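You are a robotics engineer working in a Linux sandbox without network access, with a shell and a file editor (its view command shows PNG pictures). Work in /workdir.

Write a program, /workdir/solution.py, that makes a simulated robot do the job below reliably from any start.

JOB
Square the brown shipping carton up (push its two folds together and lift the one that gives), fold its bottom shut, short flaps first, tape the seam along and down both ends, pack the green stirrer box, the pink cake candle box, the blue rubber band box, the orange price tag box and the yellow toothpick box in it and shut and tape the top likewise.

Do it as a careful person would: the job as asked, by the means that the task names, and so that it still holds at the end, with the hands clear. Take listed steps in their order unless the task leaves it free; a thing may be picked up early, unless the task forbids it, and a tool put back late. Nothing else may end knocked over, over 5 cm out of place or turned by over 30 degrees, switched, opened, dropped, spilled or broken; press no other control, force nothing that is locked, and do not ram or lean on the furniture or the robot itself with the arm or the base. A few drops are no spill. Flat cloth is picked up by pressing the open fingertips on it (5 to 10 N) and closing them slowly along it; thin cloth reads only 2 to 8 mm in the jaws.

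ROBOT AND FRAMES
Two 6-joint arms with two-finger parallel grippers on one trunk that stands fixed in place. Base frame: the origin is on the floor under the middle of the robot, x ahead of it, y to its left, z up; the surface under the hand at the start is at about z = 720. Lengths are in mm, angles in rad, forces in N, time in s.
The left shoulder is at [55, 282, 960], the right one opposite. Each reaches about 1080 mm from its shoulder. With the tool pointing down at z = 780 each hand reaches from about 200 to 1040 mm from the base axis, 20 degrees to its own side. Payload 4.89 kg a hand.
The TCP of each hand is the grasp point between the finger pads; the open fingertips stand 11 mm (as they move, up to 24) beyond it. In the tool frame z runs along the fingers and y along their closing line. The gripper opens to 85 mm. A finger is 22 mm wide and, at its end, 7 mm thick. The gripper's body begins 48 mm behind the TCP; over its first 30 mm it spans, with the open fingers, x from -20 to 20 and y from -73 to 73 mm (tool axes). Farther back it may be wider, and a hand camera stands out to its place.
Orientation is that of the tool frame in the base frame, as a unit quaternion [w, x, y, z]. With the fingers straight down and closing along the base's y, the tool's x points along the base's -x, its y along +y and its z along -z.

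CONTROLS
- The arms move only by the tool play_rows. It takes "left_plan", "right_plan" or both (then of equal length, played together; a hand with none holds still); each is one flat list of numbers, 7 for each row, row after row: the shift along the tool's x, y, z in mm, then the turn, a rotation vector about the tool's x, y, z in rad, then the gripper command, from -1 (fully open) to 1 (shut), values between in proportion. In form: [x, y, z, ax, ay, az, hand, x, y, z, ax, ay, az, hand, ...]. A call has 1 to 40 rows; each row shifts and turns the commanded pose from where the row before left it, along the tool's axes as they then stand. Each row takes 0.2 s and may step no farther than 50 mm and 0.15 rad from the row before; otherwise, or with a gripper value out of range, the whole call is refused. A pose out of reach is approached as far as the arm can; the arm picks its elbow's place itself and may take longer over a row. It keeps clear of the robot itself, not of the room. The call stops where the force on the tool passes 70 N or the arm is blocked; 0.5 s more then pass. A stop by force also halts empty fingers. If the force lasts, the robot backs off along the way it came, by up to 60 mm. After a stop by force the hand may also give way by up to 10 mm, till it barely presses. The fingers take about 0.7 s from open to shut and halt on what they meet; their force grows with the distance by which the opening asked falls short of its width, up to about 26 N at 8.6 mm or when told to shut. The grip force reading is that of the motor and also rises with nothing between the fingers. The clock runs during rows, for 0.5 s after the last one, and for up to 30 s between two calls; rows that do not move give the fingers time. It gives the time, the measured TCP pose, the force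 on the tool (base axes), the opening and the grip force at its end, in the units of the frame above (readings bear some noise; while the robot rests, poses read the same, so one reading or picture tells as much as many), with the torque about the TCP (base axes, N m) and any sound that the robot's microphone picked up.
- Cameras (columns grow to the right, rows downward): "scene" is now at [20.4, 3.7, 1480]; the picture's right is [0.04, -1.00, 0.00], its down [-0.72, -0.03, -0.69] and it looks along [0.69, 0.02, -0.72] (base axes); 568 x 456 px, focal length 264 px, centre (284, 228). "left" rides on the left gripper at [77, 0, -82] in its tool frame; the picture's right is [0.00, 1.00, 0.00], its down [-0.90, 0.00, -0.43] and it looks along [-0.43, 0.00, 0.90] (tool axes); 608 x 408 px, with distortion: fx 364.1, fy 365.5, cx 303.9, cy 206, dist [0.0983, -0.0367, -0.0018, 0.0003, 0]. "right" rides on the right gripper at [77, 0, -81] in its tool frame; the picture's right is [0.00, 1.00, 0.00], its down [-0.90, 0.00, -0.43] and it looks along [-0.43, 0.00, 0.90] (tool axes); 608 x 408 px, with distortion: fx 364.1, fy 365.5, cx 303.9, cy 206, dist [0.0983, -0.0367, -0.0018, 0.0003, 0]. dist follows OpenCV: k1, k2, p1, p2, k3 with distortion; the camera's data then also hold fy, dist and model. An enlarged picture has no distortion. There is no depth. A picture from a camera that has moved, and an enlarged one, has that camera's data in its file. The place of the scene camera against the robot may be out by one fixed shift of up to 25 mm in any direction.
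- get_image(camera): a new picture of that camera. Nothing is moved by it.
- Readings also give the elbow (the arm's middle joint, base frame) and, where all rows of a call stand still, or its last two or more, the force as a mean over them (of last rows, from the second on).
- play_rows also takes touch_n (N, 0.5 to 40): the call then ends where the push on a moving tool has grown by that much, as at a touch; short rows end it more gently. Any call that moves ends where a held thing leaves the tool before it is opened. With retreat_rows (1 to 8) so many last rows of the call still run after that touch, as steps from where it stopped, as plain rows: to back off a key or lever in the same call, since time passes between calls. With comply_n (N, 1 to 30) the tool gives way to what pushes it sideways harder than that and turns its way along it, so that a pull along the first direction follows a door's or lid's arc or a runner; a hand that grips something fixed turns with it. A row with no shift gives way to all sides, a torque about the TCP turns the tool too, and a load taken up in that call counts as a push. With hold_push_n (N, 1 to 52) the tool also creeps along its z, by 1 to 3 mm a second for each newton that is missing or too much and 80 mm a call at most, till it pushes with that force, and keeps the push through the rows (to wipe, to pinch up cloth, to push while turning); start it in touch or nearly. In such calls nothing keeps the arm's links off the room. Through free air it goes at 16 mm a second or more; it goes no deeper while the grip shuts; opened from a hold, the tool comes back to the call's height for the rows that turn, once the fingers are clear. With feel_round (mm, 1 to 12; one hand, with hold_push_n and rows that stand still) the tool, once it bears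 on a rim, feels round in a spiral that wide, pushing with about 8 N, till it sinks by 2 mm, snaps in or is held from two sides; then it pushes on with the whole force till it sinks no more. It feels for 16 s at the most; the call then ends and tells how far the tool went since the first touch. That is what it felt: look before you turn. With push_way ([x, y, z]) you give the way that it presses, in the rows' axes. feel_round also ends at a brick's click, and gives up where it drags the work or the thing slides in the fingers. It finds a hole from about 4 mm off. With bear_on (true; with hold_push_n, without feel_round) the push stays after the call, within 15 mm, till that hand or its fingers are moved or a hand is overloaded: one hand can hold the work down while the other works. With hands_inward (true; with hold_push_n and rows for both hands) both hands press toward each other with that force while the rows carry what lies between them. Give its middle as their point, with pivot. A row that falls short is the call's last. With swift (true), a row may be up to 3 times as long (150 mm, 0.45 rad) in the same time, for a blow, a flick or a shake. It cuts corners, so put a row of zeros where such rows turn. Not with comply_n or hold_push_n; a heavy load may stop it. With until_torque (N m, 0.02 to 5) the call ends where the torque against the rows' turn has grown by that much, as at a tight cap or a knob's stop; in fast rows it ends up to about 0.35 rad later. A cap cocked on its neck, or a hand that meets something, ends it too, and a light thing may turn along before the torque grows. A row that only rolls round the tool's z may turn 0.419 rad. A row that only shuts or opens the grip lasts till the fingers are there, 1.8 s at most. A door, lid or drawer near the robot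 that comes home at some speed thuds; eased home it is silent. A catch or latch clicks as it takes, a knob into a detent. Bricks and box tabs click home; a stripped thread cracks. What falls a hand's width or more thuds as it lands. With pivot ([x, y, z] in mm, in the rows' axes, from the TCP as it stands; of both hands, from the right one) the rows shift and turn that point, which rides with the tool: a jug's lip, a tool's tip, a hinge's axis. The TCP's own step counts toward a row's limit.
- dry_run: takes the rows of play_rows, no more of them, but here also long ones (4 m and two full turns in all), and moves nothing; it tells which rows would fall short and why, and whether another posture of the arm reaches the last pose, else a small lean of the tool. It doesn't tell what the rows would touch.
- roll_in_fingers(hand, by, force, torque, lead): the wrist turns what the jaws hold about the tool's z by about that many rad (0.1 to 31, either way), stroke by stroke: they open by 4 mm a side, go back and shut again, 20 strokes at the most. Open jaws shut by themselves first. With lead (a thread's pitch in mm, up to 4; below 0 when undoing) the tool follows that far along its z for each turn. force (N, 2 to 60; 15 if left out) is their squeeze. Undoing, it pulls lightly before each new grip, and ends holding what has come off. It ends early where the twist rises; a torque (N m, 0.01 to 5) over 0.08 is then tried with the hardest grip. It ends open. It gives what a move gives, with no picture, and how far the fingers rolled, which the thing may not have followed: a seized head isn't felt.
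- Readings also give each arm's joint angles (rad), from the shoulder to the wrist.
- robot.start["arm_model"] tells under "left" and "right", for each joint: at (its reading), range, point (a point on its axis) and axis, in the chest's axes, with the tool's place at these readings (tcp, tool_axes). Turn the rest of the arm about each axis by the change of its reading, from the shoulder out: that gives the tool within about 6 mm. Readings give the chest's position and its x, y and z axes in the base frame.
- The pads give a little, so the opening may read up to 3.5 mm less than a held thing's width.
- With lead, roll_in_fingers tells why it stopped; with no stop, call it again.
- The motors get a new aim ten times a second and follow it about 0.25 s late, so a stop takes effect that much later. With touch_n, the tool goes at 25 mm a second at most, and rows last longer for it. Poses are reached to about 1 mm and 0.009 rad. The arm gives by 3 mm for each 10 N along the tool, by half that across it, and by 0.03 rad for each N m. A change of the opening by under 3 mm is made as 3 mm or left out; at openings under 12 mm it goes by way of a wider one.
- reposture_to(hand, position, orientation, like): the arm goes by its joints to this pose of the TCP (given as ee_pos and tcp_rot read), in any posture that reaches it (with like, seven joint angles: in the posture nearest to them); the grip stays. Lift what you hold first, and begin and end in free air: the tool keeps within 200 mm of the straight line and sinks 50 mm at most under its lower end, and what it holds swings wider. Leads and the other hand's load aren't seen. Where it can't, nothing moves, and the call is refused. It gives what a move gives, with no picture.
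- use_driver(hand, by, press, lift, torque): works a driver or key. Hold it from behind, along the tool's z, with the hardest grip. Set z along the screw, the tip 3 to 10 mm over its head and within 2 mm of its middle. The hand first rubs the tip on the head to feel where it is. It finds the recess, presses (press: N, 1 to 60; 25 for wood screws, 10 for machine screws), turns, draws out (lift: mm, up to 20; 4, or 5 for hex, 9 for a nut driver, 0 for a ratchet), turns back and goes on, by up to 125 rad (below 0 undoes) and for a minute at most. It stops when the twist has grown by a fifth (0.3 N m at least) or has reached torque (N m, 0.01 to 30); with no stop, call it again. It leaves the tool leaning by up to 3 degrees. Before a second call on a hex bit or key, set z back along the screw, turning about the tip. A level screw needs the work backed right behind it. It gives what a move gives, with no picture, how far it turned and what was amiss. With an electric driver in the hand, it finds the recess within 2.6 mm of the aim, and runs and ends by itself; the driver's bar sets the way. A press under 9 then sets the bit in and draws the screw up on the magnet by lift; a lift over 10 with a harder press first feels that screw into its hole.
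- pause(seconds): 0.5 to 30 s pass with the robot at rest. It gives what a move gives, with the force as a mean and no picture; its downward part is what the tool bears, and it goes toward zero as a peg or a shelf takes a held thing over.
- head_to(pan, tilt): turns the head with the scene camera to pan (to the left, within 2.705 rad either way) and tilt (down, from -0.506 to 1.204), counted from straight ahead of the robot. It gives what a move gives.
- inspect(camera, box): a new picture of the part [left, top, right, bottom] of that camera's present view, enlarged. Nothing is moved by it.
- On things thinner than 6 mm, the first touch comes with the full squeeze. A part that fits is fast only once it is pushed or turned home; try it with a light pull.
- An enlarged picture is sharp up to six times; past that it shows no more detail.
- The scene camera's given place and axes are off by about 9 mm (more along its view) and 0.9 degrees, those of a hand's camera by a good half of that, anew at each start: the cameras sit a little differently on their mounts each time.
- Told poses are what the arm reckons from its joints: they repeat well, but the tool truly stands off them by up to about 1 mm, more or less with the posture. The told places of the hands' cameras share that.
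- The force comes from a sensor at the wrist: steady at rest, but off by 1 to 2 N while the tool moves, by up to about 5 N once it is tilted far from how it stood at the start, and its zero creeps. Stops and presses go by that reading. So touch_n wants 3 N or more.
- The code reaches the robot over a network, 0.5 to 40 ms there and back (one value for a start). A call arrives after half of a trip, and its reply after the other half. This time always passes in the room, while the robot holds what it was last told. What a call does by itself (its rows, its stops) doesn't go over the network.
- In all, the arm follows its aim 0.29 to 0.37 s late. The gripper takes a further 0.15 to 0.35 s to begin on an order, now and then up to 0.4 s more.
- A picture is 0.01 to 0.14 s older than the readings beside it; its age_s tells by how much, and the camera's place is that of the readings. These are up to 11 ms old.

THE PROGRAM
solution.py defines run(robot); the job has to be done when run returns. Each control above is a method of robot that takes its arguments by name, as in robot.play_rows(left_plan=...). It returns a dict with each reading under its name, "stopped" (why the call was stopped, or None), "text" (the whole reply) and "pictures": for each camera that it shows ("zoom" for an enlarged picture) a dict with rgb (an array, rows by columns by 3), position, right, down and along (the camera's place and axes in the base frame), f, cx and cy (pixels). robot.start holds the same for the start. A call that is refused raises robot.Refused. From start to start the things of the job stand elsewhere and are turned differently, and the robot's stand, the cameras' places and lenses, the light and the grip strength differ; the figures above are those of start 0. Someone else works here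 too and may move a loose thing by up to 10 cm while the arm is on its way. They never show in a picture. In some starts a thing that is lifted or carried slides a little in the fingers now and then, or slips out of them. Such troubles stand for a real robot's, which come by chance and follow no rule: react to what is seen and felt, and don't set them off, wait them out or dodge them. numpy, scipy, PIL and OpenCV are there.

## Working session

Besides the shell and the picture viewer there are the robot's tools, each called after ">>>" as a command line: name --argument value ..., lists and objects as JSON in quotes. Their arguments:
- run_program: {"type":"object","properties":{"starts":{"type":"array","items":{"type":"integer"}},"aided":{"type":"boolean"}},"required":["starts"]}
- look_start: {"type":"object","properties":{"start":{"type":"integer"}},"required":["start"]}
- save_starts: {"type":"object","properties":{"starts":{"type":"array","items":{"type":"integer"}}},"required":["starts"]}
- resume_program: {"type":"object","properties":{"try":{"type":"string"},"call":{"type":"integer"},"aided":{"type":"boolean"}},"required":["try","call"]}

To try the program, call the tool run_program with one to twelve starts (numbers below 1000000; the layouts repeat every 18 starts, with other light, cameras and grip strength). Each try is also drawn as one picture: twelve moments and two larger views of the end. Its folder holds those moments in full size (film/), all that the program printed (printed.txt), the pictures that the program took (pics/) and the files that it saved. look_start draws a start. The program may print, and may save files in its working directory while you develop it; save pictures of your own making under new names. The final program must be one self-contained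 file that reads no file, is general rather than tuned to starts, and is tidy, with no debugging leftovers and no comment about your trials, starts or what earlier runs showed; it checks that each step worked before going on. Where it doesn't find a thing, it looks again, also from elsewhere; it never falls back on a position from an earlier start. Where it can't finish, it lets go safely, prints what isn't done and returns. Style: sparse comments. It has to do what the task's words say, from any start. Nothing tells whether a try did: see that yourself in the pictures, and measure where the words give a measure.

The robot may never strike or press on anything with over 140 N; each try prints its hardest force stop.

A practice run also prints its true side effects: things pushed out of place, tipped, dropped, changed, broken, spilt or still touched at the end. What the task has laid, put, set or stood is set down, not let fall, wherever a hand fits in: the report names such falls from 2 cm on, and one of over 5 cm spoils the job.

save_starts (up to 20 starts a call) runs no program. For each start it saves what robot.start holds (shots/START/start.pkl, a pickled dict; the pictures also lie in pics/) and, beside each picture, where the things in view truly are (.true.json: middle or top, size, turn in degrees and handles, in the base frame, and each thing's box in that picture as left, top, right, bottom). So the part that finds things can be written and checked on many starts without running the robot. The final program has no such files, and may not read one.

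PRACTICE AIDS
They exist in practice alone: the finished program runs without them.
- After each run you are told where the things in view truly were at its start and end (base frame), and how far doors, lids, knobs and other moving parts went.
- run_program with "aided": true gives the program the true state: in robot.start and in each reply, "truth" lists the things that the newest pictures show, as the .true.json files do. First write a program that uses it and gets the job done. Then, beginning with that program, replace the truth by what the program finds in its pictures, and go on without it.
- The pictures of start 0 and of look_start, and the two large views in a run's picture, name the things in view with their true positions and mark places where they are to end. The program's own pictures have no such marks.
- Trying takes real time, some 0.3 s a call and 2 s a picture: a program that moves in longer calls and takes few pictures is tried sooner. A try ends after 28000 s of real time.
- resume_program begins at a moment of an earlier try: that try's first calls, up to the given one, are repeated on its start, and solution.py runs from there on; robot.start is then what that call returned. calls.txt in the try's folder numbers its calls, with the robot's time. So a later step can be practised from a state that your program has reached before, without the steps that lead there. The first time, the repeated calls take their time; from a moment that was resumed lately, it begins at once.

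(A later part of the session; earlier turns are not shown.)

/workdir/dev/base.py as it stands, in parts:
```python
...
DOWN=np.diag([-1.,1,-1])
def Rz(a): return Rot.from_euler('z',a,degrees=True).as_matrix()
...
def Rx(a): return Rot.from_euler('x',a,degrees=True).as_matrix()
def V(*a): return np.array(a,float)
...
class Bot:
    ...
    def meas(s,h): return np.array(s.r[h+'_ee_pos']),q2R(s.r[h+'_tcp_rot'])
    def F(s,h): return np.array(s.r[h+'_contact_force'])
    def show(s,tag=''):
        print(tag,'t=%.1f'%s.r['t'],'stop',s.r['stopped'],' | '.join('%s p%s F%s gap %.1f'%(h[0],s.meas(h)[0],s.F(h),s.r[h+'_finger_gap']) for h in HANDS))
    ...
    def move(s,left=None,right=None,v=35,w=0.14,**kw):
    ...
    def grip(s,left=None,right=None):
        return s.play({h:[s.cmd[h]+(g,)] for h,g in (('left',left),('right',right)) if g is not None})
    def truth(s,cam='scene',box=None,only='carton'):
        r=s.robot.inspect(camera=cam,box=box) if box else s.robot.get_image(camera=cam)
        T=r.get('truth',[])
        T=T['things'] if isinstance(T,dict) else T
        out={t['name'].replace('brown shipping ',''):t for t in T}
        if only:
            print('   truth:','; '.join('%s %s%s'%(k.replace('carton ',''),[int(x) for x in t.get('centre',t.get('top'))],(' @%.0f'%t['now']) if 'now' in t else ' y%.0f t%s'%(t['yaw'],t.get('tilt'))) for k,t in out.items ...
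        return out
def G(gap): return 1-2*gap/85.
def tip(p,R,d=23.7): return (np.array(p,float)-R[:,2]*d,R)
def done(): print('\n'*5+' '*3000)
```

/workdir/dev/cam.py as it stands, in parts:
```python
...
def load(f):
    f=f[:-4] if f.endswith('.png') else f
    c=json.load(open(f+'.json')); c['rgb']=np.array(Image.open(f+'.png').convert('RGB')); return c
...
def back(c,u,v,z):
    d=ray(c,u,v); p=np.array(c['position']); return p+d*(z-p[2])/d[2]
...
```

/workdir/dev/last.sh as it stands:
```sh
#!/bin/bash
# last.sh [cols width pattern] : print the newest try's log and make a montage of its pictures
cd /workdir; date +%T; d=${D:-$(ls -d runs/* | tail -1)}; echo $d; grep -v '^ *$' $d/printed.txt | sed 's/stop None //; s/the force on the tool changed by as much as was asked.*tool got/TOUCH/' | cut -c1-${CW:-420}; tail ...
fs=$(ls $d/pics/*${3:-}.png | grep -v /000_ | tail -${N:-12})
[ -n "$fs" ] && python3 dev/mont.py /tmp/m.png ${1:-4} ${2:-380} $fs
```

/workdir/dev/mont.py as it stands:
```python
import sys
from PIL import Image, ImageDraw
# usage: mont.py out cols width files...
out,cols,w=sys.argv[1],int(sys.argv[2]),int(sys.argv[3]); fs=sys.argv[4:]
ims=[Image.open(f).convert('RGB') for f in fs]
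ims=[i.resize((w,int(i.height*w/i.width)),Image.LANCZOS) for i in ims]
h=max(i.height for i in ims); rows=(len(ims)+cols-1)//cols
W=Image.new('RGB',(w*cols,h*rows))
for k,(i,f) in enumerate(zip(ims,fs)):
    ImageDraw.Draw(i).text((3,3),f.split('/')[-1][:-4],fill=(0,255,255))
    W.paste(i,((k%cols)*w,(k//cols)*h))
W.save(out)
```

>>> resume_program --try "007_start0" --call 22 --aided true

```text
start 0: the program ran to its end; ended at 40 s after 14 calls; force stops 0; side effects: order carton right is still touched; order carton left bottom is still touched; order carton front bottom is still touched; picture: runs/008_start0/film.png
truly, at the start (base frame, mm): brown shipping carton middle [739.0, 10.0, 722.0], turned -96.0 degrees; green stirrer box middle [625.0, 222.0, 747.0], turned -92.0 degrees; brown shipping carton inside top [695.0, 14.0, 793.0], turned -96.0 degrees; pink cake candle box middle [710.0, 222.0, 745.0], turned -86.0 degrees; blue rubber band box middle [755.0, -306.0, 749.0], turned -96.0 degrees; orange price tag box middle [792.0, 222.0, 746.0], turned -93.0 degrees; yellow toothpick box middle [665.0, -302.0, 747.0], turned -90.0 degrees; long goods board middle [750.0, 222.0, 730.0], turned -90.0 degrees; short goods board middle [713.0, -304.0, 726.0], turned -93.0 degrees; brown shipping carton right bottom flap middle [640.0, -156.0, 724.0], turned to -0.0 degrees (shut 90.0, open 0.0); brown shipping carton back wall middle [726.0, -129.0, 731.0], turned to 178.0 degrees (shut 90.0, open 0.0); brown shipping carton back bottom flap middle [640.0, -121.0, 731.0], turned to 0.0 degrees (shut 90.0, open 0.0); rubber ball middle [875.0, 222.0, 754.0], turned -90.0 degrees; brown shipping carton back top flap middle [812.0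, -138.0, 731.0], turned to 0.0 degrees (shut 90.0, open 0.0); brown shipping carton left bottom flap middle [661.0, 53.0, 728.0], turned to 0.0 degrees (shut 90.0, open 0.0); brown shipping carton left wall middle [743.0, 45.0, 728.0], turned to 2.0 degrees (shut 90.0, open 0.0)
truly, at the end (base frame, mm): brown shipping carton middle [686.0, 62.0, 824.0], turned -93.0 degrees; green stirrer box middle [625.0, 222.0, 747.0], turned -92.0 degrees; pink cake candle box middle [710.0, 222.0, 745.0], turned -86.0 degrees; orange price tag box middle [792.0, 222.0, 746.0], turned -93.0 degrees; yellow toothpick box middle [665.0, -302.0, 747.0], turned -90.0 degrees; brown shipping carton left bottom flap middle [590.0, 70.0, 912.0], turned to 2.6 degrees (shut 90.0, open 0.0); brown shipping carton right wall middle [664.0, -61.0, 742.0], turned to 66.7 degrees (shut 90.0, open 0.0); brown shipping carton left wall middle [668.0, 49.0, 925.0], turned to 66.7 degrees (shut 90.0, open 0.0); brown shipping carton right bottom flap middle [585.0, -39.0, 733.0], turned to 3.0 degrees (shut 90.0, open 0.0); brown shipping carton front bottom flap middle [604.0, 85.0, 812.0], turned to 0.3 degrees (shut 90.0, open 0.0); brown shipping carton back wall middle [646.0, -74.0, 844.0], turned to 113.3 degrees (shut 90.0, open 0.0); brown shipping carton back bottom flap middle [564.0, -52.0, 832.0], turned to 0.0 degrees (shut 90.0, open 0.0); brown shipping carton right top flap middle [743.0, -83.0, 754.0], turned to 0.4 degrees (shut 90.0, open 0.0); brown shipping carton left top flap middle [747.0, 28.0, 936.0], turned to 0.0 degrees (shut 90.0, open 0.0); brown shipping carton back top flap middle [729.0, -97.0, 855.0], turned to 0.0 degrees (shut 90.0, open 0.0); brown shipping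 carton front top flap middle [769.0, 40.0, 835.0], turned to 0.0 degrees (shut 90.0, open 0.0)
truly, parts that move: brown shipping carton right bottom flap turns from 90 (shut) to 0 (open) degrees: -0 at the start, -0 to 3.6 on the way, 3 at the end; brown shipping carton back wall turns from 90 (shut) to 0 (open) degrees: 178 at the start, 82.4 to 178 on the way, 113.3 at the end; brown shipping carton back bottom flap turns from 90 (shut) to 0 (open) degrees: 0 at the start, 0 to 0 on the way, 0 at the end; brown shipping carton back top flap turns from 90 (shut) to 0 (open) degrees: 0 at the start, 0 to 0 on the way, 0 at the end; brown shipping carton left bottom flap turns from 90 (shut) to 0 (open) degrees: 0 at the start, 0 to 2.6 on the way, 2.6 at the end; brown shipping carton left wall turns from 90 (shut) to 0 (open) degrees: 2 at the start, 2 to 97.6 on the way, 66.7 at the end; brown shipping carton right wall turns from 90 (shut) to 0 (open) degrees: 2 at the start, 2 to 97.6 on the way, 66.7 at the end; brown shipping carton left top flap turns from 90 (shut) to 0 (open) degrees: 0 at the start, 0 to 0 on the way, 0 at the end
```

```bash
cd /workdir; N=8 dev/last.sh
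```

```text
16:08:23
runs/008_start0
th30 t=26.0 l p[640.  142.3 837. ] F[0.  5.8 1.6] gap 60.4 | r p[ 607.1 -205.7  744.6] F[ 0.3 -6.2 -0.4] gap 0.0
   truth: left wall [660, 60, 827] @30; right wall [648, -126, 724] @30; back wall [650, -104, 779] @150
th50 t=28.2 l p[640.4 133.7 894.2] F[0.6 5.3 3.2] gap 60.8 | r p[ 606.3 -172.6  746. ] F[ 0.4 -6.2 -0.3] gap 0.0
   truth: left wall [659, 49, 886] @52; right wall [649, -91, 726] @52; back wall [648, -92, 812] @128
th70 t=30.5 l p[641.2 107.9 921.1] F[0.3 2.6 3.8] gap 64.0 | r p[ 606.4 -140.9  748.3] F[-0.6 -3.3 -1.4] gap 0.0
   truth: left wall [669, 18, 928] @74; right wall [655, -61, 729] @74; back wall [650, -92, 837] @106
th90 t=32.8 l p[641.3  41.4 925.5] F[-1.1  2.5  4.8] gap 66.0 | r p[ 606.4 -138.8  754.7] F[ 0.9 -0.1 -1.7] gap 0.0
   truth: right wall [664, -63, 734] @98; left wall [667, -52, 948] @98; back wall [645, -125, 854] @82
back t=34.3 l p[641.6  80.7 923.8] F[0.2 1.6 3.8] gap 64.8 | r p[ 606.4 -139.   754.7] F[ 0.4 -1.1 -0.6] gap 0.0
   truth: left wall [664, -11, 944] @87; right wall [664, -62, 737] @87; back wall [644, -104, 853] @93
back t=35.9 l p[640.4 140.4 892.7] F[1.1 1.9 3.3] gap 66.4 | r p[ 606.4 -139.   754.8] F[ 1.3 -0.7 -0.6] gap 0.0
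   truth: right wall [664, -61, 742] @67; left wall [669, 49, 925] @67; back wall [646, -74, 844] @113
   truth: right wall [664, -61, 742] @67; left wall [668, 49, 925] @67; back wall [646, -74, 844] @113
36 39.5 s inspect
```

View /tmp/m.png

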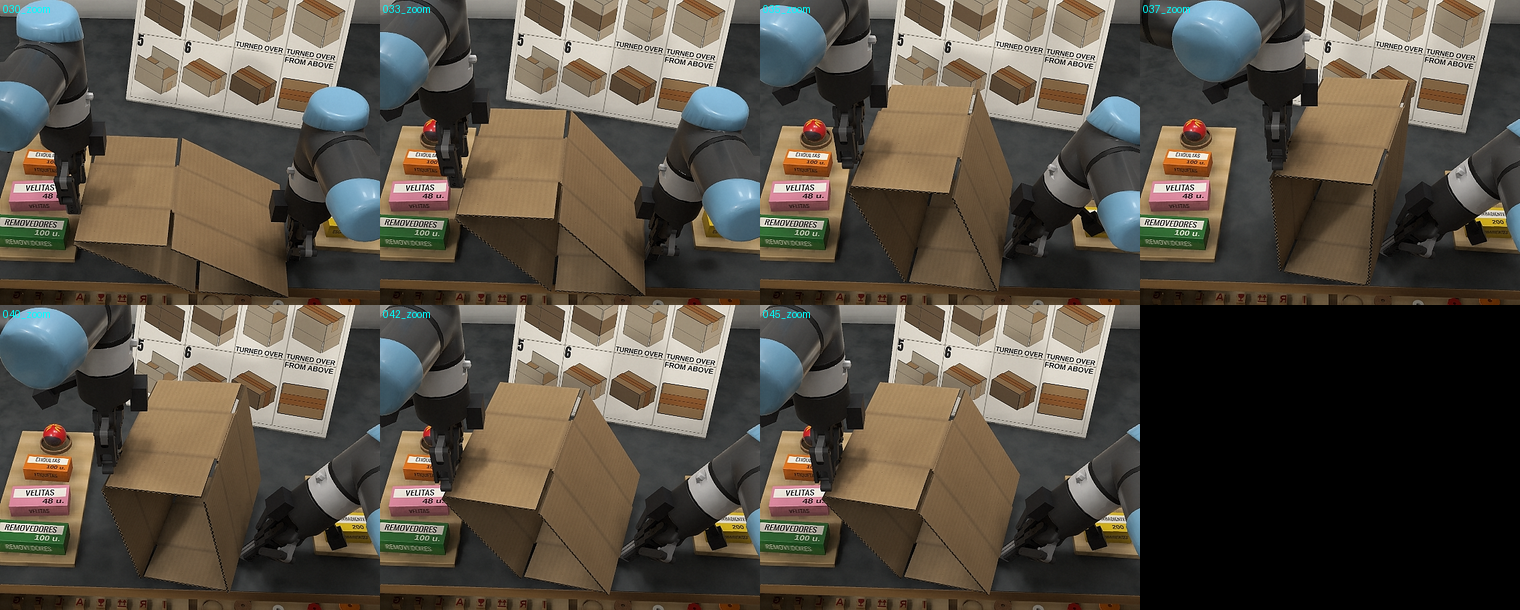

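```bash
cd /workdir; cat > dev/e.py <<'E'
def run(robot):
    b=Bot(robot); b.g={'left':G(60),'right':1}
    BOX=[220,140,380,280]
    p=b.cmd['left'][0]
    b.move(left=[(p+V(0,50,-25),),(p+V(0,100,-60),),(p+V(0,150,-60),)],v=8); b.show('back'); b.truth(box=BOX,only='wall')
    b.move(left=(p+V(0,190,100),),v=25); b.show('up'); b.truth(box=BOX,only='wall')
    b.r=robot.pause(seconds=3); T=b.truth(box=BOX)
    for k,t in T.items():
        if 'carton' in k: print(t)
    done()
E
cat dev/base.py dev/e.py > solution.py
```

```text
(no output)
```

>>> resume_program --try "008_start0" --call 35 --aided true

```text
start 0: the program ran to its end; ended at 50 s after 6 calls; force stops 0; side effects: none; picture: runs/009_start0/film.png
truly, at the start (base frame, mm): brown shipping carton middle [739.0, 10.0, 722.0], turned -96.0 degrees; green stirrer box middle [625.0, 222.0, 747.0], turned -92.0 degrees; brown shipping carton inside top [695.0, 14.0, 793.0], turned -96.0 degrees; pink cake candle box middle [710.0, 222.0, 745.0], turned -86.0 degrees; blue rubber band box middle [755.0, -306.0, 749.0], turned -96.0 degrees; orange price tag box middle [792.0, 222.0, 746.0], turned -93.0 degrees; yellow toothpick box middle [665.0, -302.0, 747.0], turned -90.0 degrees; long goods board middle [750.0, 222.0, 730.0], turned -90.0 degrees; short goods board middle [713.0, -304.0, 726.0], turned -93.0 degrees; brown shipping carton right bottom flap middle [640.0, -156.0, 724.0], turned to -0.0 degrees (shut 90.0, open 0.0); brown shipping carton back wall middle [726.0, -129.0, 731.0], turned to 178.0 degrees (shut 90.0, open 0.0); brown shipping carton back bottom flap middle [640.0, -121.0, 731.0], turned to 0.0 degrees (shut 90.0, open 0.0); rubber ball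 middle [875.0, 222.0, 754.0], turned -90.0 degrees; brown shipping carton back top flap middle [812.0, -138.0, 731.0], turned to 0.0 degrees (shut 90.0, open 0.0); brown shipping carton left bottom flap middle [661.0, 53.0, 728.0], turned to 0.0 degrees (shut 90.0, open 0.0); brown shipping carton left wall middle [743.0, 45.0, 728.0], turned to 2.0 degrees (shut 90.0, open 0.0)
truly, at the end (base frame, mm): brown shipping carton middle [671.0, 116.0, 751.0], turned -93.0 degrees; green stirrer box middle [625.0, 222.0, 747.0], turned -92.0 degrees; brown shipping carton inside top [626.0, 98.0, 820.0], turned -93.0 degrees; pink cake candle box middle [710.0, 222.0, 745.0], turned -86.0 degrees; orange price tag box middle [792.0, 222.0, 746.0], turned -93.0 degrees; yellow toothpick box middle [665.0, -302.0, 747.0], turned -90.0 degrees; brown shipping carton right bottom flap middle [579.0, -47.0, 746.0], turned to 1.2 degrees (shut 90.0, open 0.0); brown shipping carton right wall middle [661.0, -52.0, 745.0], turned to 35.8 degrees (shut 90.0, open 0.0); brown shipping carton back bottom flap middle [577.0, -12.0, 802.0], turned to 0.0 degrees (shut 90.0, open 0.0); brown shipping carton back wall middle [663.0, -17.0, 802.0], turned to 144.2 degrees (shut 90.0, open 0.0); brown shipping carton right top flap middle [743.0, -57.0, 745.0], turned to 0.4 degrees (shut 90.0, open 0.0); brown shipping carton back top flap middle [749.0, -22.0, 802.0], turned to 0.0 degrees (shut 90.0, open 0.0); short goods board middle [713.0, -304.0, 726.0], turned -93.0 degrees; brown shipping carton left bottom flap middle [591.0, 155.0, 807.0], turned to 1.3 degrees (shut 90.0, open 0.0); brown shipping carton left wall middle [673.0, 150.0, 807.0], turned to 35.8 degrees (shut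 90.0, open 0.0); brown shipping carton front bottom flap middle [585.0, 121.0, 751.0], turned to 0.3 degrees (shut 90.0, open 0.0)
truly, parts that move: brown shipping carton right bottom flap turns from 90 (shut) to 0 (open) degrees: -0 at the start, -0 to 3.6 on the way, 1.2 at the end; brown shipping carton back wall turns from 90 (shut) to 0 (open) degrees: 178 at the start, 82.4 to 178 on the way, 144.2 at the end; brown shipping carton back bottom flap turns from 90 (shut) to 0 (open) degrees: 0 at the start, 0 to 0 on the way, 0 at the end; brown shipping carton back top flap turns from 90 (shut) to 0 (open) degrees: 0 at the start, 0 to 0 on the way, 0 at the end; brown shipping carton left bottom flap turns from 90 (shut) to 0 (open) degrees: 0 at the start, 0 to 2.6 on the way, 1.3 at the end; brown shipping carton left wall turns from 90 (shut) to 0 (open) degrees: 2 at the start, 2 to 97.6 on the way, 35.8 at the end; brown shipping carton right wall turns from 90 (shut) to 0 (open) degrees: 13.1 at the start, 13.1 to 97.6 on the way, 35.8 at the end; brown shipping carton front bottom flap turns from 90 (shut) to 0 (open) degrees: 0.1 at the start, 0.1 to 0.3 on the way, 0.3 at the end
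```

```bash
cd /workdir; N=3 CW=260 dev/last.sh 3
```

```text
16:10:29
runs/009_start0
back t=44.5 l p[639.8 289.  831.3] F[-0.3 -0.3 -0.3] gap 60.4 | r p[ 606.2 -138.8  754.8] F[0.4 0.9 0.2] gap 0.0
   truth: right wall [661, -52, 745] @36; back wall [663, -17, 802] @144; left wall [673, 150, 807] @36
up t=46.6 l p[638.9 329.1 991.8] F[ 0.8 -0.2 -0.1] gap 60.4 | r p[ 606.3 -138.8  754.8] F[0.5 0.6 0.1] gap 0.0
   truth: right wall [661, -52, 745] @36; back wall [663, -17, 802] @144; left wall [673, 150, 807] @36
   truth: carton [671, 116, 751] y-93 t16; inside [626, 98, 820] y-93 tNone; right bottom flap [579, -47, 746] @1; right wall [661, -52, 745] @36; back bottom flap [577, -12, 802] @0; back wall [663, -17, 802] @144; right top flap [743, -57, 745] @0; back top 
{'name': 'brown shipping carton', 'centre': [671.0, 116.0, 751.0], 'size': [210.0, 101.0, 4.0], 'yaw': -93.0, 'tilt': 16, 'foot_top_z': [720.0, 782.0]}
{'name': 'brown shipping carton inside', 'top': [626.0, 98.0, 820.0], 'size': [198.0, 128.0], 'yaw': -93.0}
{'name': 'brown shipping carton right bottom flap', 'centre': [579.0, -47.0, 746.0], 'handles': [[553.0, -24.0, 739.0]], 'moves': 'turns', 'axis': [0.06, 0.94, -0.34], 'pivot': [615.0, -49.0, 745.0], 'now': 1.2, 'shut_open': [90.0, 0.0]}
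{'name': 'brown shipping carton right wall', 'centre': [661.0, -52.0, 745.0], 'moves': 'turns', 'axis': [-1.0, 0.06, 0.0], 'pivot': [665.0, 14.0, 723.0], 'now': 35.8, 'shut_open': [90.0, 0.0]}
{'name': 'brown shipping carton back bottom flap', 'centre': [577.0, -12.0, 802.0], 'handles': [[548.0, -43.0, 792.0]], 'moves': 'turns', 'axis': [-0.06, -0.96, -0.28], 'pivot': [613.0, -14.0, 802.0], 'now': 0.0, 'shut_open': [90.0, 0.0]}
{'name': 'brown shipping carton back wall', 'centre': [663.0, -17.0, 802.0], 'moves': 'turns', 'axis': [-1.0, 0.06, 0.0], 'pivot': [657.0, -117.0, 770.0], 'now': 144.2, 'shut_open': [90.0, 0.0]}
{'name': 'brown shipping carton right top flap', 'centre': [743.0, -57.0, 745.0], 'handles': [[771.0, -58.0, 746.0]], 'moves': 'turns', 'axis': [-0.06, -0.94, 0.34], 'pivot': [708.0, -55.0, 745.0], 'now': 0.4, 'shut_open': [90.0, 0.0]}
{'name': 'brown shipping carton back top flap', 'centre': [749.0, -22.0, 802.0], 'handles': [[777.0, -24.0, 802.0]], 'moves': 'turns', 'axis': [0.06, 0.96, 0.28], 'pivot': [714.0, -20.0, 802.0], 'now': 0.0, 'shut_open': [90.0, 0.0]}
{'name': 'brown shipping carton left bottom flap', 'centre': [591.0, 155.0, 807.0], 'handles': [[563.0, 136.0, 813.0]], 'moves': 'turns', 'axis': [-0.06, -0.94, 0.34], 'pivot': [627.0, 153.0, 807.0], 'now': 1.3, 'shut_open': [90.0, 0.0]}
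{'name': 'brown shipping carton left wall', 'centre': [673.0, 150.0, 807.0], 'moves': 'turns', 'axis': [-1.0, 0.06, 0.0], 'pivot': [669.0, 84.0, 829.0], 'now': 35.8, 'shut_open': [90.0, 0.0]}
{'name': 'brown shipping carton front bottom flap', 'centre': [585.0, 121.0, 751.0], 'handles': [[560.0, 155.0, 761.0]], 'moves': 'turns', 'axis': [0.06, 0.96, 0.28], 'pivot': [621.0, 119.0, 751.0], 'now': 0.3, 'shut_open': [90.0, 0.0]}
41 50.2 s inspect
```

View /tmp/m.png

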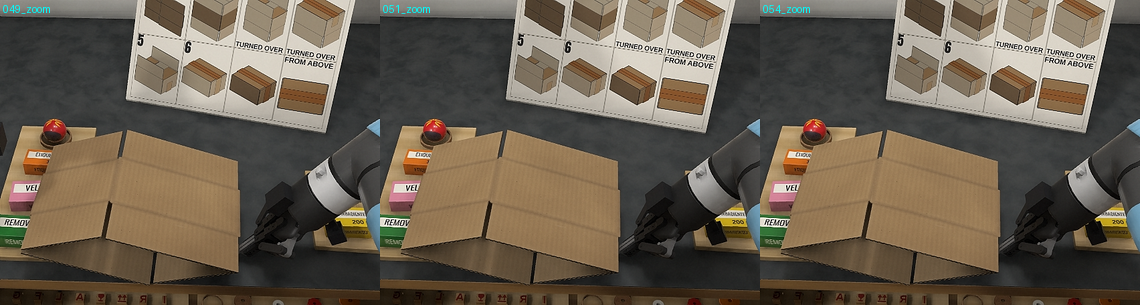

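```bash
cd /workdir
python3 - <<'E'
import sys; sys.path.insert(0,'dev')
from cam import *
c=load('runs/003_start0/pics/002_right')
for uv in ((250,30),(222,200),(181,400)): print(back(c,*uv,720))
E
cat >> dev/base.py <<'E'
ROLLER=V(141.5,-50.5,0)
def gun_axes(alpha,yaw=0):
    # handle leans alpha from vertical toward the robot; columns u, v, w
    a=np.radians(alpha)
    return Rz(yaw)@np.array([[np.sin(a),0,-np.cos(a)],[np.cos(a),0,np.sin(a)],[0,-1,0]]).T
E
cat > dev/e.py <<'E'
def expA(b,robot):
    BOX=[220,140,380,280]
    c=V(731.7,-59.6,0)
    RL=Rz(-93)@DOWN; RR=Rz(87)@DOWN
    b.move(right=([c[0],c[1],760],Rz(-6)@DOWN),left=([640,200,900],RL,G(60)))
    b.move(right=([c[0],c[1],728],),v=10,touch_n=6)
    z=b.cmd['right'][0][2]-4
    b.move(right=[([c[0],c[1],z],),([622,-58,z],Rz(4)@DOWN)],v=12,w=0.03); b.show('slid')
    b.move(right=[([622,-58,800],),([608,-250,800],RR,1)]); T=b.truth(box=BOX)
    C=V(*T['carton']['centre']); Q=Rz(T['carton']['yaw']+90); O=V(C[0],C[1],720)
    def edge(y,z,lean,side,x):
        R=Q@Rx(-side*lean)@Rz(-90*side)@DOWN
        return tip(O+Q@V(x,y,z)+R[:,0]*11,R,20.2 if side>0 else 23.7)
    b.move(left=[edge(109,50,9,1,-4),edge(109,8,9,1,-4)],right=[edge(-252,50,-3,-1,-32),edge(-252,1,-3,-1,-32)],v=20)
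    b.move(left=edge(109,-1,9,1,-4),v=2,touch_n=3); b.show('table')
    dz=b.meas('left')[0][2]-edge(109,3.44,9,1,-4)[0][2]+0.3; print('dz',dz)
    b.move(left=edge(109,3.6+dz,9,1,-4))
    b.move(left=edge(100,3.6+dz,9,1,-4),right=edge(-240,1,-3,-1,-32),v=2); b.show('push'); b.truth(box=BOX,only='wall')
    def poses(th):
        a=np.radians(th); sh=np.interp(th,[0,15,80],[0,0,150]); B=V(-105+sh,3.5)
        A=B+210*V(np.cos(a),np.sin(a)); Cc=B+V(-140,0); d=(Cc-A)/np.linalg.norm(Cc-A)
        pre=np.interp(th,[0,10,25],[5,5,2.5]); A=A+d*pre
        lean=np.interp(th,[0,30,105],[-3,-3,48]); up=1+max(0,22*np.sin(np.radians(lean)))
        return edge(A[0],A[1]+dz,np.interp(th,[0,30,90],[9,9,0]),1,-4), edge(Cc[0]-3.5*np.sin(a)+np.interp(th,[0,10,25,90],[5,5,2.5,1])+min(0,up/np.tan(a)),up,lean,-1,-32)
    def go(ths,both=True):
        P=[poses(t) for t in ths]
        s=b.move(left=[p[0] for p in P],right=[p[1] for p in P] if both else None,v=12); b.show('th%d'%ths[-1]); b.truth(box=BOX,only='wall')
    go([3,4,6,8]); 
    if abs(b.F('left')[1])>25: return
    go(range(10,31,5)); go(range(35,71,5)); go(range(75,106,5))
    b.move(right=(b.cmd['right'][0]+V(0,-130,40),)); b.move(right=([600,-350,950],RR))
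    go(range(110,131,5),False); go(range(135,151,5),False)
    go(range(145,119,-5),False); go(range(115,99,-5),False); go(range(95,79,-5),False)
    b.move(left=(b.cmd['left'][0]+V(0,100,40),),v=10); b.truth(box=BOX)
    b.r=robot.pause(seconds=5); b.truth(box=BOX,only='wall')
def expB(b,robot):
    BOX=[250,190,360,280]
    Rg=Rz(8); pg=V(758,-478,749); be=np.radians(55)
    Rt=np.array([[np.cos(be),0,np.sin(be)],[0,-1,0],[np.sin(be),0,-np.cos(be)]]).T; pt=V(-75,-18,0)
    R=Rg@Rt; p=pg+Rg@pt
    b.move(right=(p+V(0,0,200),Rz(170)@DOWN),left=([720,50,760],DOWN))
    b.move(right=[(p-R[:,2]*80,R)]); b.show('above')
    b.move(right=(p,R),v=15); b.grip(right=1); b.show('grip'); robot.get_image(camera='right')
    b.move(right=(p+V(0,0,120),),left=([720,50,740],),v=15); b.r=robot.pause(seconds=0.5); b.show('lift'); print(b.r['right_moment'],b.r['right_finger_force'],b.r['right_joint angles']); b.truth('right',only='gun')
    def gun(r,al):
        Gx=gun_axes(al); return (V(*r)+Gx@(pt-ROLLER),Gx@Rt)
    def look(tag): b.show(tag); print('   M',b.r['right_moment'],b.r['text'].split('\n')[-1]); b.truth(box=BOX,only='gun')
    b.move(right=[(p+V(0,0,300),),gun([700,-130,800],35),gun([700,-130,760],35)]); b.r=robot.pause(seconds=0.5); look('hover'); print(b.r['right_joint angles'])
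    b.move(right=gun([700,-130,730],35),v=3,touch_n=4); look('touch')
    z=(b.cmd['right'][0]-gun([0,0,0],35)[0])[2]; print('z',z)
    b.move(right=gun([700,-130,z-3],35),v=3); look('press')
    b.move(right=gun([640,-130,z-3],35),v=8); look('draw')
    b.move(right=[gun([605,-130,z-3],35),gun([590,-130,z-13],35),gun([560,-130,z-13],35)],v=8); look('draw')
    b.move(right=[gun([535,-130,z-13],35),gun([520,-130,z-25],35)],v=6); look('edge')
    b.move(right=[gun([520,-130,z-60],35)],v=6); look('down')
    for al in (50,60,75):
        b.move(right=[gun([520,-130,z-65],al)],v=6,w=0.05); look('tilt%d'%al)
    b.move(right=[gun([520,-130,z-95],75)],v=6); look('pull')
    b.move(right=[gun([470,-130,z-60],45)],v=10); look('away')
def run(robot):
    b=Bot(robot)
    (expA if abs(robot.start['pictures']['scene']['f']-264.3)<0.05 else expB)(b,robot)
    done()
E
cat dev/base.py dev/e.py > solution.py
```

```text
[545.61743814 559.71411364 720.        ]
[551.45096827 142.20543513 720.        ]
[551.00010091 -69.3444349  720.        ]
```

>>> run_program --starts '[0,18]' --aided true

```text
start 0: the program ran to its end; ended at 51 s after 34 calls; force stops 0; side effects: none; picture: runs/010_start0/film.png
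truly, at the start (base frame, mm): brown shipping carton middle [739.0, 10.0, 722.0], turned -96.0 degrees; green stirrer box middle [625.0, 222.0, 747.0], turned -92.0 degrees; brown shipping carton inside top [695.0, 14.0, 793.0], turned -96.0 degrees; pink cake candle box middle [710.0, 222.0, 745.0], turned -86.0 degrees; blue rubber band box middle [755.0, -306.0, 749.0], turned -96.0 degrees; orange price tag box middle [792.0, 222.0, 746.0], turned -93.0 degrees; yellow toothpick box middle [665.0, -302.0, 747.0], turned -90.0 degrees; long goods board middle [750.0, 222.0, 730.0], turned -90.0 degrees; short goods board middle [713.0, -304.0, 726.0], turned -93.0 degrees; brown shipping carton right bottom flap middle [640.0, -156.0, 724.0], turned to -0.0 degrees (shut 90.0, open 0.0); brown shipping carton back wall middle [726.0, -129.0, 731.0], turned to 178.0 degrees (shut 90.0, open 0.0); brown shipping carton back bottom flap middle [640.0, -121.0, 731.0], turned to 0.0 degrees (shut 90.0, open 0.0); rubber ball middle [875.0, 222.0, 754.0], turned -90.0 degrees; brown shipping carton back top flap middle [812.0, -138.0, 731.0], turned to 0.0 degrees (shut 90.0, open 0.0); brown shipping carton left bottom flap middle [661.0, 53.0, 728.0], turned to 0.0 degrees (shut 90.0, open 0.0); brown shipping carton left wall middle [743.0, 45.0, 728.0], turned to 2.0 degrees (shut 90.0, open 0.0)
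truly, at the end (base frame, mm): brown shipping carton middle [631.0, -150.0, 885.0], turned 91.0 degrees; green stirrer box middle [625.0, 222.0, 747.0], turned -92.0 degrees; pink cake candle box middle [710.0, 222.0, 745.0], turned -86.0 degrees; blue rubber band box middle [756.0, -307.0, 749.0], turned -96.0 degrees; orange price tag box middle [792.0, 222.0, 746.0], turned -93.0 degrees; yellow toothpick box middle [666.0, -302.0, 747.0], turned -90.0 degrees; brown shipping carton left wall middle [634.0, -274.0, 839.0], turned to 92.7 degrees (shut 90.0, open 0.0); brown shipping carton left bottom flap middle [552.0, -275.0, 837.0], turned to -0.0 degrees (shut 90.0, open 0.0); brown shipping carton left top flap middle [717.0, -273.0, 841.0], turned to -1.0 degrees (shut 90.0, open 0.0); brown shipping carton front bottom flap middle [545.0, -152.0, 883.0], turned to 0.1 degrees (shut 90.0, open 0.0); brown shipping carton front top flap middle [717.0, -149.0, 886.0], turned to 0.1 degrees (shut 90.0, open 0.0); short goods board middle [713.0, -304.0, 726.0], turned -93.0 degrees; brown shipping carton back wall middle [635.0, -189.0, 746.0], turned to 87.3 degrees (shut 90.0, open 0.0); brown shipping carton back bottom flap middle [549.0, -190.0, 744.0], turned to 0.1 degrees (shut 90.0, open 0.0); brown shipping carton back top flap middle [721.0, -187.0, 749.0], turned to 1.4 degrees (shut 90.0, open 0.0); long goods board middle [750.0, 222.0, 730.0], turned -90.0 degrees
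truly, parts that move: brown shipping carton right bottom flap turns from 90 (shut) to 0 (open) degrees: -0 at the start, -0 to 0.1 on the way, 0.1 at the end; brown shipping carton back wall turns from 90 (shut) to 0 (open) degrees: 178 at the start, 45 to 178 on the way, 87.3 at the end; brown shipping carton back bottom flap turns from 90 (shut) to 0 (open) degrees: 0 at the start, 0 to 0.1 on the way, 0.1 at the end; brown shipping carton back top flap turns from 90 (shut) to 0 (open) degrees: 0 at the start, 0 to 3.9 on the way, 1.4 at the end; brown shipping carton left bottom flap turns from 90 (shut) to 0 (open) degrees: 0 at the start, 0 to 0 on the way, -0 at the end; brown shipping carton left wall turns from 90 (shut) to 0 (open) degrees: 2 at the start, 2 to 135 on the way, 92.7 at the end; brown shipping carton front bottom flap turns from 90 (shut) to 0 (open) degrees: 0 at the start, 0 to 0.1 on the way, 0.1 at the end; brown shipping carton front top flap turns from 90 (shut) to 0 (open) degrees: 0 at the start, 0 to 0.1 on the way, 0.1 at the end

start 18: the program ran to its end; ended at 77 s after 37 calls; force stops 0; side effects: none; picture: runs/010_start18/film.png
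truly, at the start (base frame, mm): brown shipping carton middle [739.0, 10.0, 722.0], turned -96.0 degrees; green stirrer box middle [625.0, 222.0, 747.0], turned -92.0 degrees; brown shipping carton inside top [695.0, 14.0, 793.0], turned -96.0 degrees; pink cake candle box middle [710.0, 222.0, 745.0], turned -86.0 degrees; blue rubber band box middle [755.0, -306.0, 749.0], turned -96.0 degrees; orange price tag box middle [792.0, 222.0, 746.0], turned -93.0 degrees; yellow toothpick box middle [665.0, -302.0, 747.0], turned -90.0 degrees; short goods board middle [713.0, -304.0, 726.0], turned -93.0 degrees; brown shipping carton right bottom flap middle [640.0, -156.0, 724.0], turned to -0.0 degrees (shut 90.0, open 0.0); brown shipping carton right wall middle [722.0, -165.0, 724.0], turned to 2.0 degrees (shut 90.0, open 0.0); brown shipping carton back bottom flap middle [640.0, -121.0, 731.0], turned to 0.0 degrees (shut 90.0, open 0.0); brown shipping carton back wall middle [726.0, -129.0, 731.0], turned to 178.0 degrees (shut 90.0, open 0.0); brown shipping carton right top flap middle [804.0, -172.0, 724.0], turned to -0.0 degrees (shut 90.0, open 0.0); brown shipping carton back top flap middle [812.0, -138.0, 731.0], turned to 0.0 degrees (shut 90.0, open 0.0); long goods board middle [750.0, 222.0, 730.0], turned -90.0 degrees; red tape gun middle [758.0, -478.0, 749.0], turned 8.0 degrees
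truly, at the end (base frame, mm): brown shipping carton middle [739.0, 10.0, 722.0], turned -96.0 degrees; green stirrer box middle [625.0, 222.0, 747.0], turned -92.0 degrees; brown shipping carton inside top [695.0, 14.0, 793.0], turned -96.0 degrees; pink cake candle box middle [710.0, 222.0, 745.0], turned -86.0 degrees; orange price tag box middle [792.0, 222.0, 746.0], turned -93.0 degrees; yellow toothpick box middle [665.0, -302.0, 747.0], turned -90.0 degrees; brown shipping carton left wall middle [743.0, 45.0, 728.0], turned to 2.0 degrees (shut 90.0, open 0.0); brown shipping carton left bottom flap middle [661.0, 53.0, 728.0], turned to 0.0 degrees (shut 90.0, open 0.0); brown shipping carton front bottom flap middle [653.0, 18.0, 722.0], turned to 0.0 degrees (shut 90.0, open 0.0); brown shipping carton left top flap middle [825.0, 37.0, 728.0], turned to 0.0 degrees (shut 90.0, open 0.0); brown shipping carton front top flap middle [825.0, 2.0, 722.0], turned to 0.0 degrees (shut 90.0, open 0.0); long goods board middle [750.0, 222.0, 730.0], turned -90.0 degrees; brown shipping carton back wall middle [726.0, -129.0, 731.0], turned to 178.0 degrees (shut 90.0, open 0.0); brown shipping carton back bottom flap middle [640.0, -121.0, 731.0], turned to 0.0 degrees (shut 90.0, open 0.0); brown shipping carton back top flap middle [812.0, -138.0, 731.0], turned to 0.0 degrees (shut 90.0, open 0.0); brown shipping carton right bottom flap middle [640.0, -156.0, 724.0], turned to -0.0 degrees (shut 90.0, open 0.0)
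truly, parts that move: brown shipping carton right bottom flap turns from 90 (shut) to 0 (open) degrees: -0 at the start, -0 to -0 on the way, -0 at the end; brown shipping carton right wall turns from 90 (shut) to 0 (open) degrees: 2 at the start, 2 to 2 on the way, 2 at the end; brown shipping carton back bottom flap turns from 90 (shut) to 0 (open) degrees: 0 at the start, 0 to 0 on the way, 0 at the end; brown shipping carton back wall turns from 90 (shut) to 0 (open) degrees: 178 at the start, 178 to 178 on the way, 178 at the end; brown shipping carton right top flap turns from 90 (shut) to 0 (open) degrees: -0 at the start, -0 to -0 on the way, -0 at the end; brown shipping carton back top flap turns from 90 (shut) to 0 (open) degrees: 0 at the start, 0 to 0 on the way, 0 at the end; brown shipping carton left wall turns from 90 (shut) to 0 (open) degrees: 2 at the start, 2 to 2 on the way, 2 at the end; brown shipping carton left bottom flap turns from 90 (shut) to 0 (open) degrees: 0 at the start, 0 to 0 on the way, 0 at the end
```

```bash
cd /workdir; D=$(ls -d runs/*start0 | tail -1) N=12 CW=200 dev/last.sh 4 340
```

```text
16:18:51
runs/010_start0
slid t=7.5 l p[639.6 200.2 899.4] F[0.3 0.4 0.3] gap 60.4 | r p[623.7 -58.  742.8] F[3.7 0.3 7.6] gap 85.6
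   truth: carton [635, 12, 722] y-90 t0; inside [591, 12, 793] y-90 tNone; right bottom flap [554, -164, 724] @-0; back wall [636, -128, 731] @178; back bottom flap [550, -129, 731] @0; back top flap 
table t=14.8 stop stopped in row 5 (left hand): TOUCH l p[630.  135.3 740.5] F[-0.4 -0.2  0.5] gap 60.4 | r p[ 601.8 -249.6  744.8] F[ 0.3  0.4 -0.1] gap 0.0
dz -0.8705253645793618
push t=17.5 l p[631.6 130.9 740.7] F[ 1.8 15.4  0.1] gap 60.4 | r p[ 602. -242.  745.] F[ -2.  -14.8   1. ] gap 0.0
   truth: left wall [635, 48, 728] @2; back wall [637, -127, 730] @178
th8 t=18.9 l p[631.6 129.5 769.7] F[ 1.  15.5  0.4] gap 60.4 | r p[ 601.6 -242.3  744.9] F[ -0.6 -14.7   0.8] gap 0.0
   truth: left wall [635, 47, 751] @2; back wall [636, -128, 739] @178
th30 t=21.4 l p[632.5 142.4 846.9] F[ 1.7 20.3  4.4] gap 61.2 | r p[ 601.9 -215.3  744.7] F[ -2.2 -25.3   0.8] gap 0.0
   truth: left wall [636, 62, 813] @2; back wall [637, -105, 762] @178
th70 t=24.5 l p[630.9 116.6 938.5] F[0.9 3.6 2.7] gap 60.4 | r p[ 602.1 -127.7  746.9] F[ 0.1 -1.5 -2.5] gap 0.0
   truth: left wall [635, 35, 927] @74; right wall [635, -37, 726] @74; back wall [636, -72, 832] @106
th105 t=27.5 l p[631.3  12.2 945. ] F[0.  0.4 4. ] gap 60.8 | r p[ 602.3 -115.4  745.6] F[ 0.8  0.9 -0.3] gap 0.0
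   truth: left wall [635, -69, 928] @106; back wall [635, -112, 824] @74; right wall [635, -12, 722] @106
th130 t=33.4 l p[631.4 -68.1 901.7] F[-0.2 -1.2  3. ] gap 60.4 | r p[ 599.1 -350.9  949.5] F[ 0.4  0.1 -0.8] gap 0.0
   truth: left wall [635, -150, 883] @131; back wall [635, -152, 801] @49; right wall [635, -12, 722] @131
th150 t=35.7 l p[ 633.2 -112.5  849.7] F[2.  2.1 8.7] gap 66.8 | r p[ 599.3 -350.6  949. ] F[ 0.4  0.6 -1. ] gap 0.0
   truth: left wall [635, -232, 810] @135; back wall [635, -189, 746] @45
th120 t=37.1 stop stopped in row 5 (left hand): the held thing left the tool; the commanded pose is now the measured one l p[631.6 -89.8 879. ] F[-0.1 -0.5  0.1] gap 59.2 | r p[ 599.1 -350.9  949.5] F
   truth: right wall [633, -40, 776] @116; left wall [636, -246, 828] @116; back wall [635, -189, 747] @64
th100 t=40.6 l p[631.2  30.4 947. ] F[-0.5 -0.9 -0.2] gap 59.2 | r p[ 599.2 -350.8  949.5] F[ 0.2  0.1 -0.3] gap 0.0
   truth: left wall [634, -274, 839] @93; right wall [632, -65, 791] @93
th80 t=42.9 l p[630.6 103.3 947.1] F[-0.8  0.1  0.3] gap 59.2 | r p[ 599.1 -350.8  949.5] F[ 0.4  0.6 -0.4] gap 0.0
   truth: left wall [634, -274, 839] @93; right wall [632, -65, 791] @93
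   truth: carton [631, -150, 885] y91 t167; inside [588, -167, 814] y91 tNone; left wall [634, -274, 839] @93; left bottom flap [552, -275, 837] @-0; left top flap [717, -273, 841] @-1; front bottom f
   truth: left wall [634, -274, 839] @93; back wall [635, -189, 746] @87
34 51.3 s inspect
```

View /tmp/m.png

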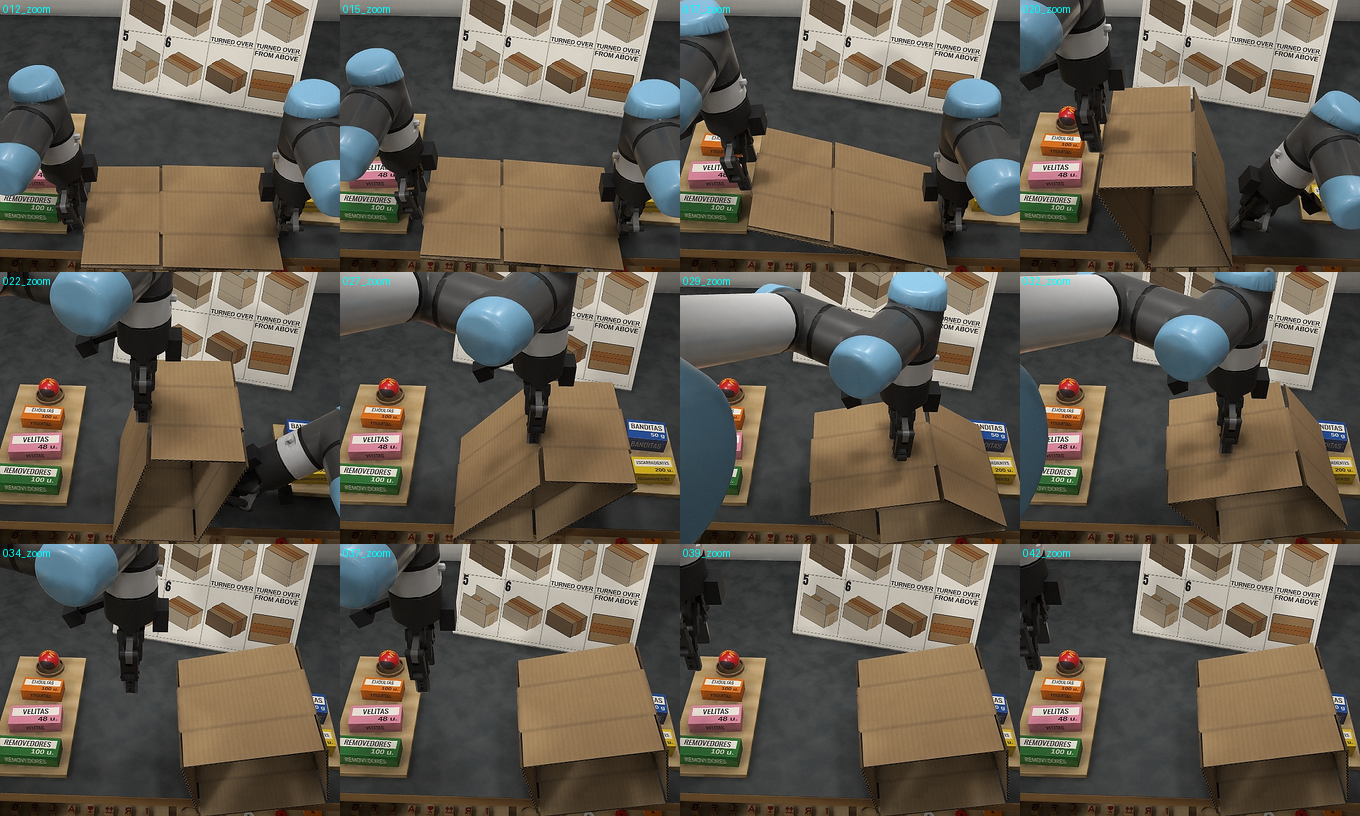

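```bash
cd /workdir
cp dev/e.py dev/e_sq.py; D=runs/010_start18 N=12 CW=200 dev/last.sh 4 380 | sed 's/l p\[.*| //'
```

```text
16:19:07
runs/010_start18
above t=5.9 r p[ 679.9 -484.1  943. ] F[0.4 0.4 0.4] gap 85.2
grip t=9.6 r p[ 684.3 -486.2  863.2] F[-0.1 -0.2  0.6] gap 0.0
lift t=13.9 r p[ 771.7 -522.4  937.5] F[-0.1  0.8 -0.4] gap 0.0
[-0.12, -0.02, 0.0] 18.1 [-0.326, 0.567, 0.0, 1.382, 2.011, 1.583, -3.06]
   truth: red tape gun [758, -478, 749] y8 t0
hover t=16.9 r p[ 876.6 -559.9 1029.6] F[ 0.3  0.5 -0.3] gap 0.0
   M [-0.07, 0.03, -0.01] stops so far: 1
   truth: 
[-0.328, 0.82, 0.0, 0.714, 1.6, 1.587, -3.06]
touch t=57.4 r p[ 603.3 -128.6  927.3] F[1.4 1.2 0.7] gap 0.0
   M [-0.17, 0.17, 0.05] stops so far: 1
   truth: 
z 730.0
press t=58.4 r p[ 603.1 -128.5  924.2] F[1.4 1.7 0.8] gap 0.0
   M [-0.22, 0.16, 0.03] stops so far: 1
   truth: 
draw t=60.8 r p[ 543.8 -128.   924.9] F[2.  1.6 0.7] gap 0.0
   M [-0.2, 0.23, 0.07] stops so far: 1
   truth: 
draw t=64.0 r p[ 463.9 -126.8  916.3] F[1.2 1.6 0.6] gap 0.0
   M [-0.18, 0.15, 0.01] stops so far: 1
   truth: 
edge t=66.5 r p[ 424.3 -126.6  904.4] F[1.6 1.3 1. ] gap 0.0
   M [-0.19, 0.21, 0.05] stops so far: 1
   truth: 
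down t=68.5 r p[ 423.6 -126.2  869.9] F[0.9 1.4 0.9] gap 0.0
   M [-0.19, 0.14, 0.01] stops so far: 1
   truth: 
tilt50 t=70.9 r p[ 392.9 -125.6  846.3] F[1.6 1.9 0.8] gap 0.0
   M [-0.19, 0.18, -0.01] stops so far: 1
   truth: 
tilt60 t=71.9 r p[ 392.8 -125.5  846.3] F[1.4 2.2 0.9] gap 0.0
   M [-0.23, 0.18, -0.04] stops so far: 1
   truth: 
tilt75 t=72.9 r p[ 392.9 -125.5  846.3] F[1.5 1.9 0.9] gap 0.0
   M [-0.21, 0.19, -0.01] stops so far: 1
   truth: 
pull t=73.9 r p[ 391.9 -125.7  845.5] F[1.5 1.9 0.7] gap 0.0
   M [-0.19, 0.18, -0.01] stops so far: 1
   truth: 
away t=77.3 r p[ 473.9 -126.8  940.8] F[1.  0.4 0.3] gap 0.0
   M [-0.08, 0.11, 0.09] stops so far: 1
   truth: 
37 77.3 s inspect
```

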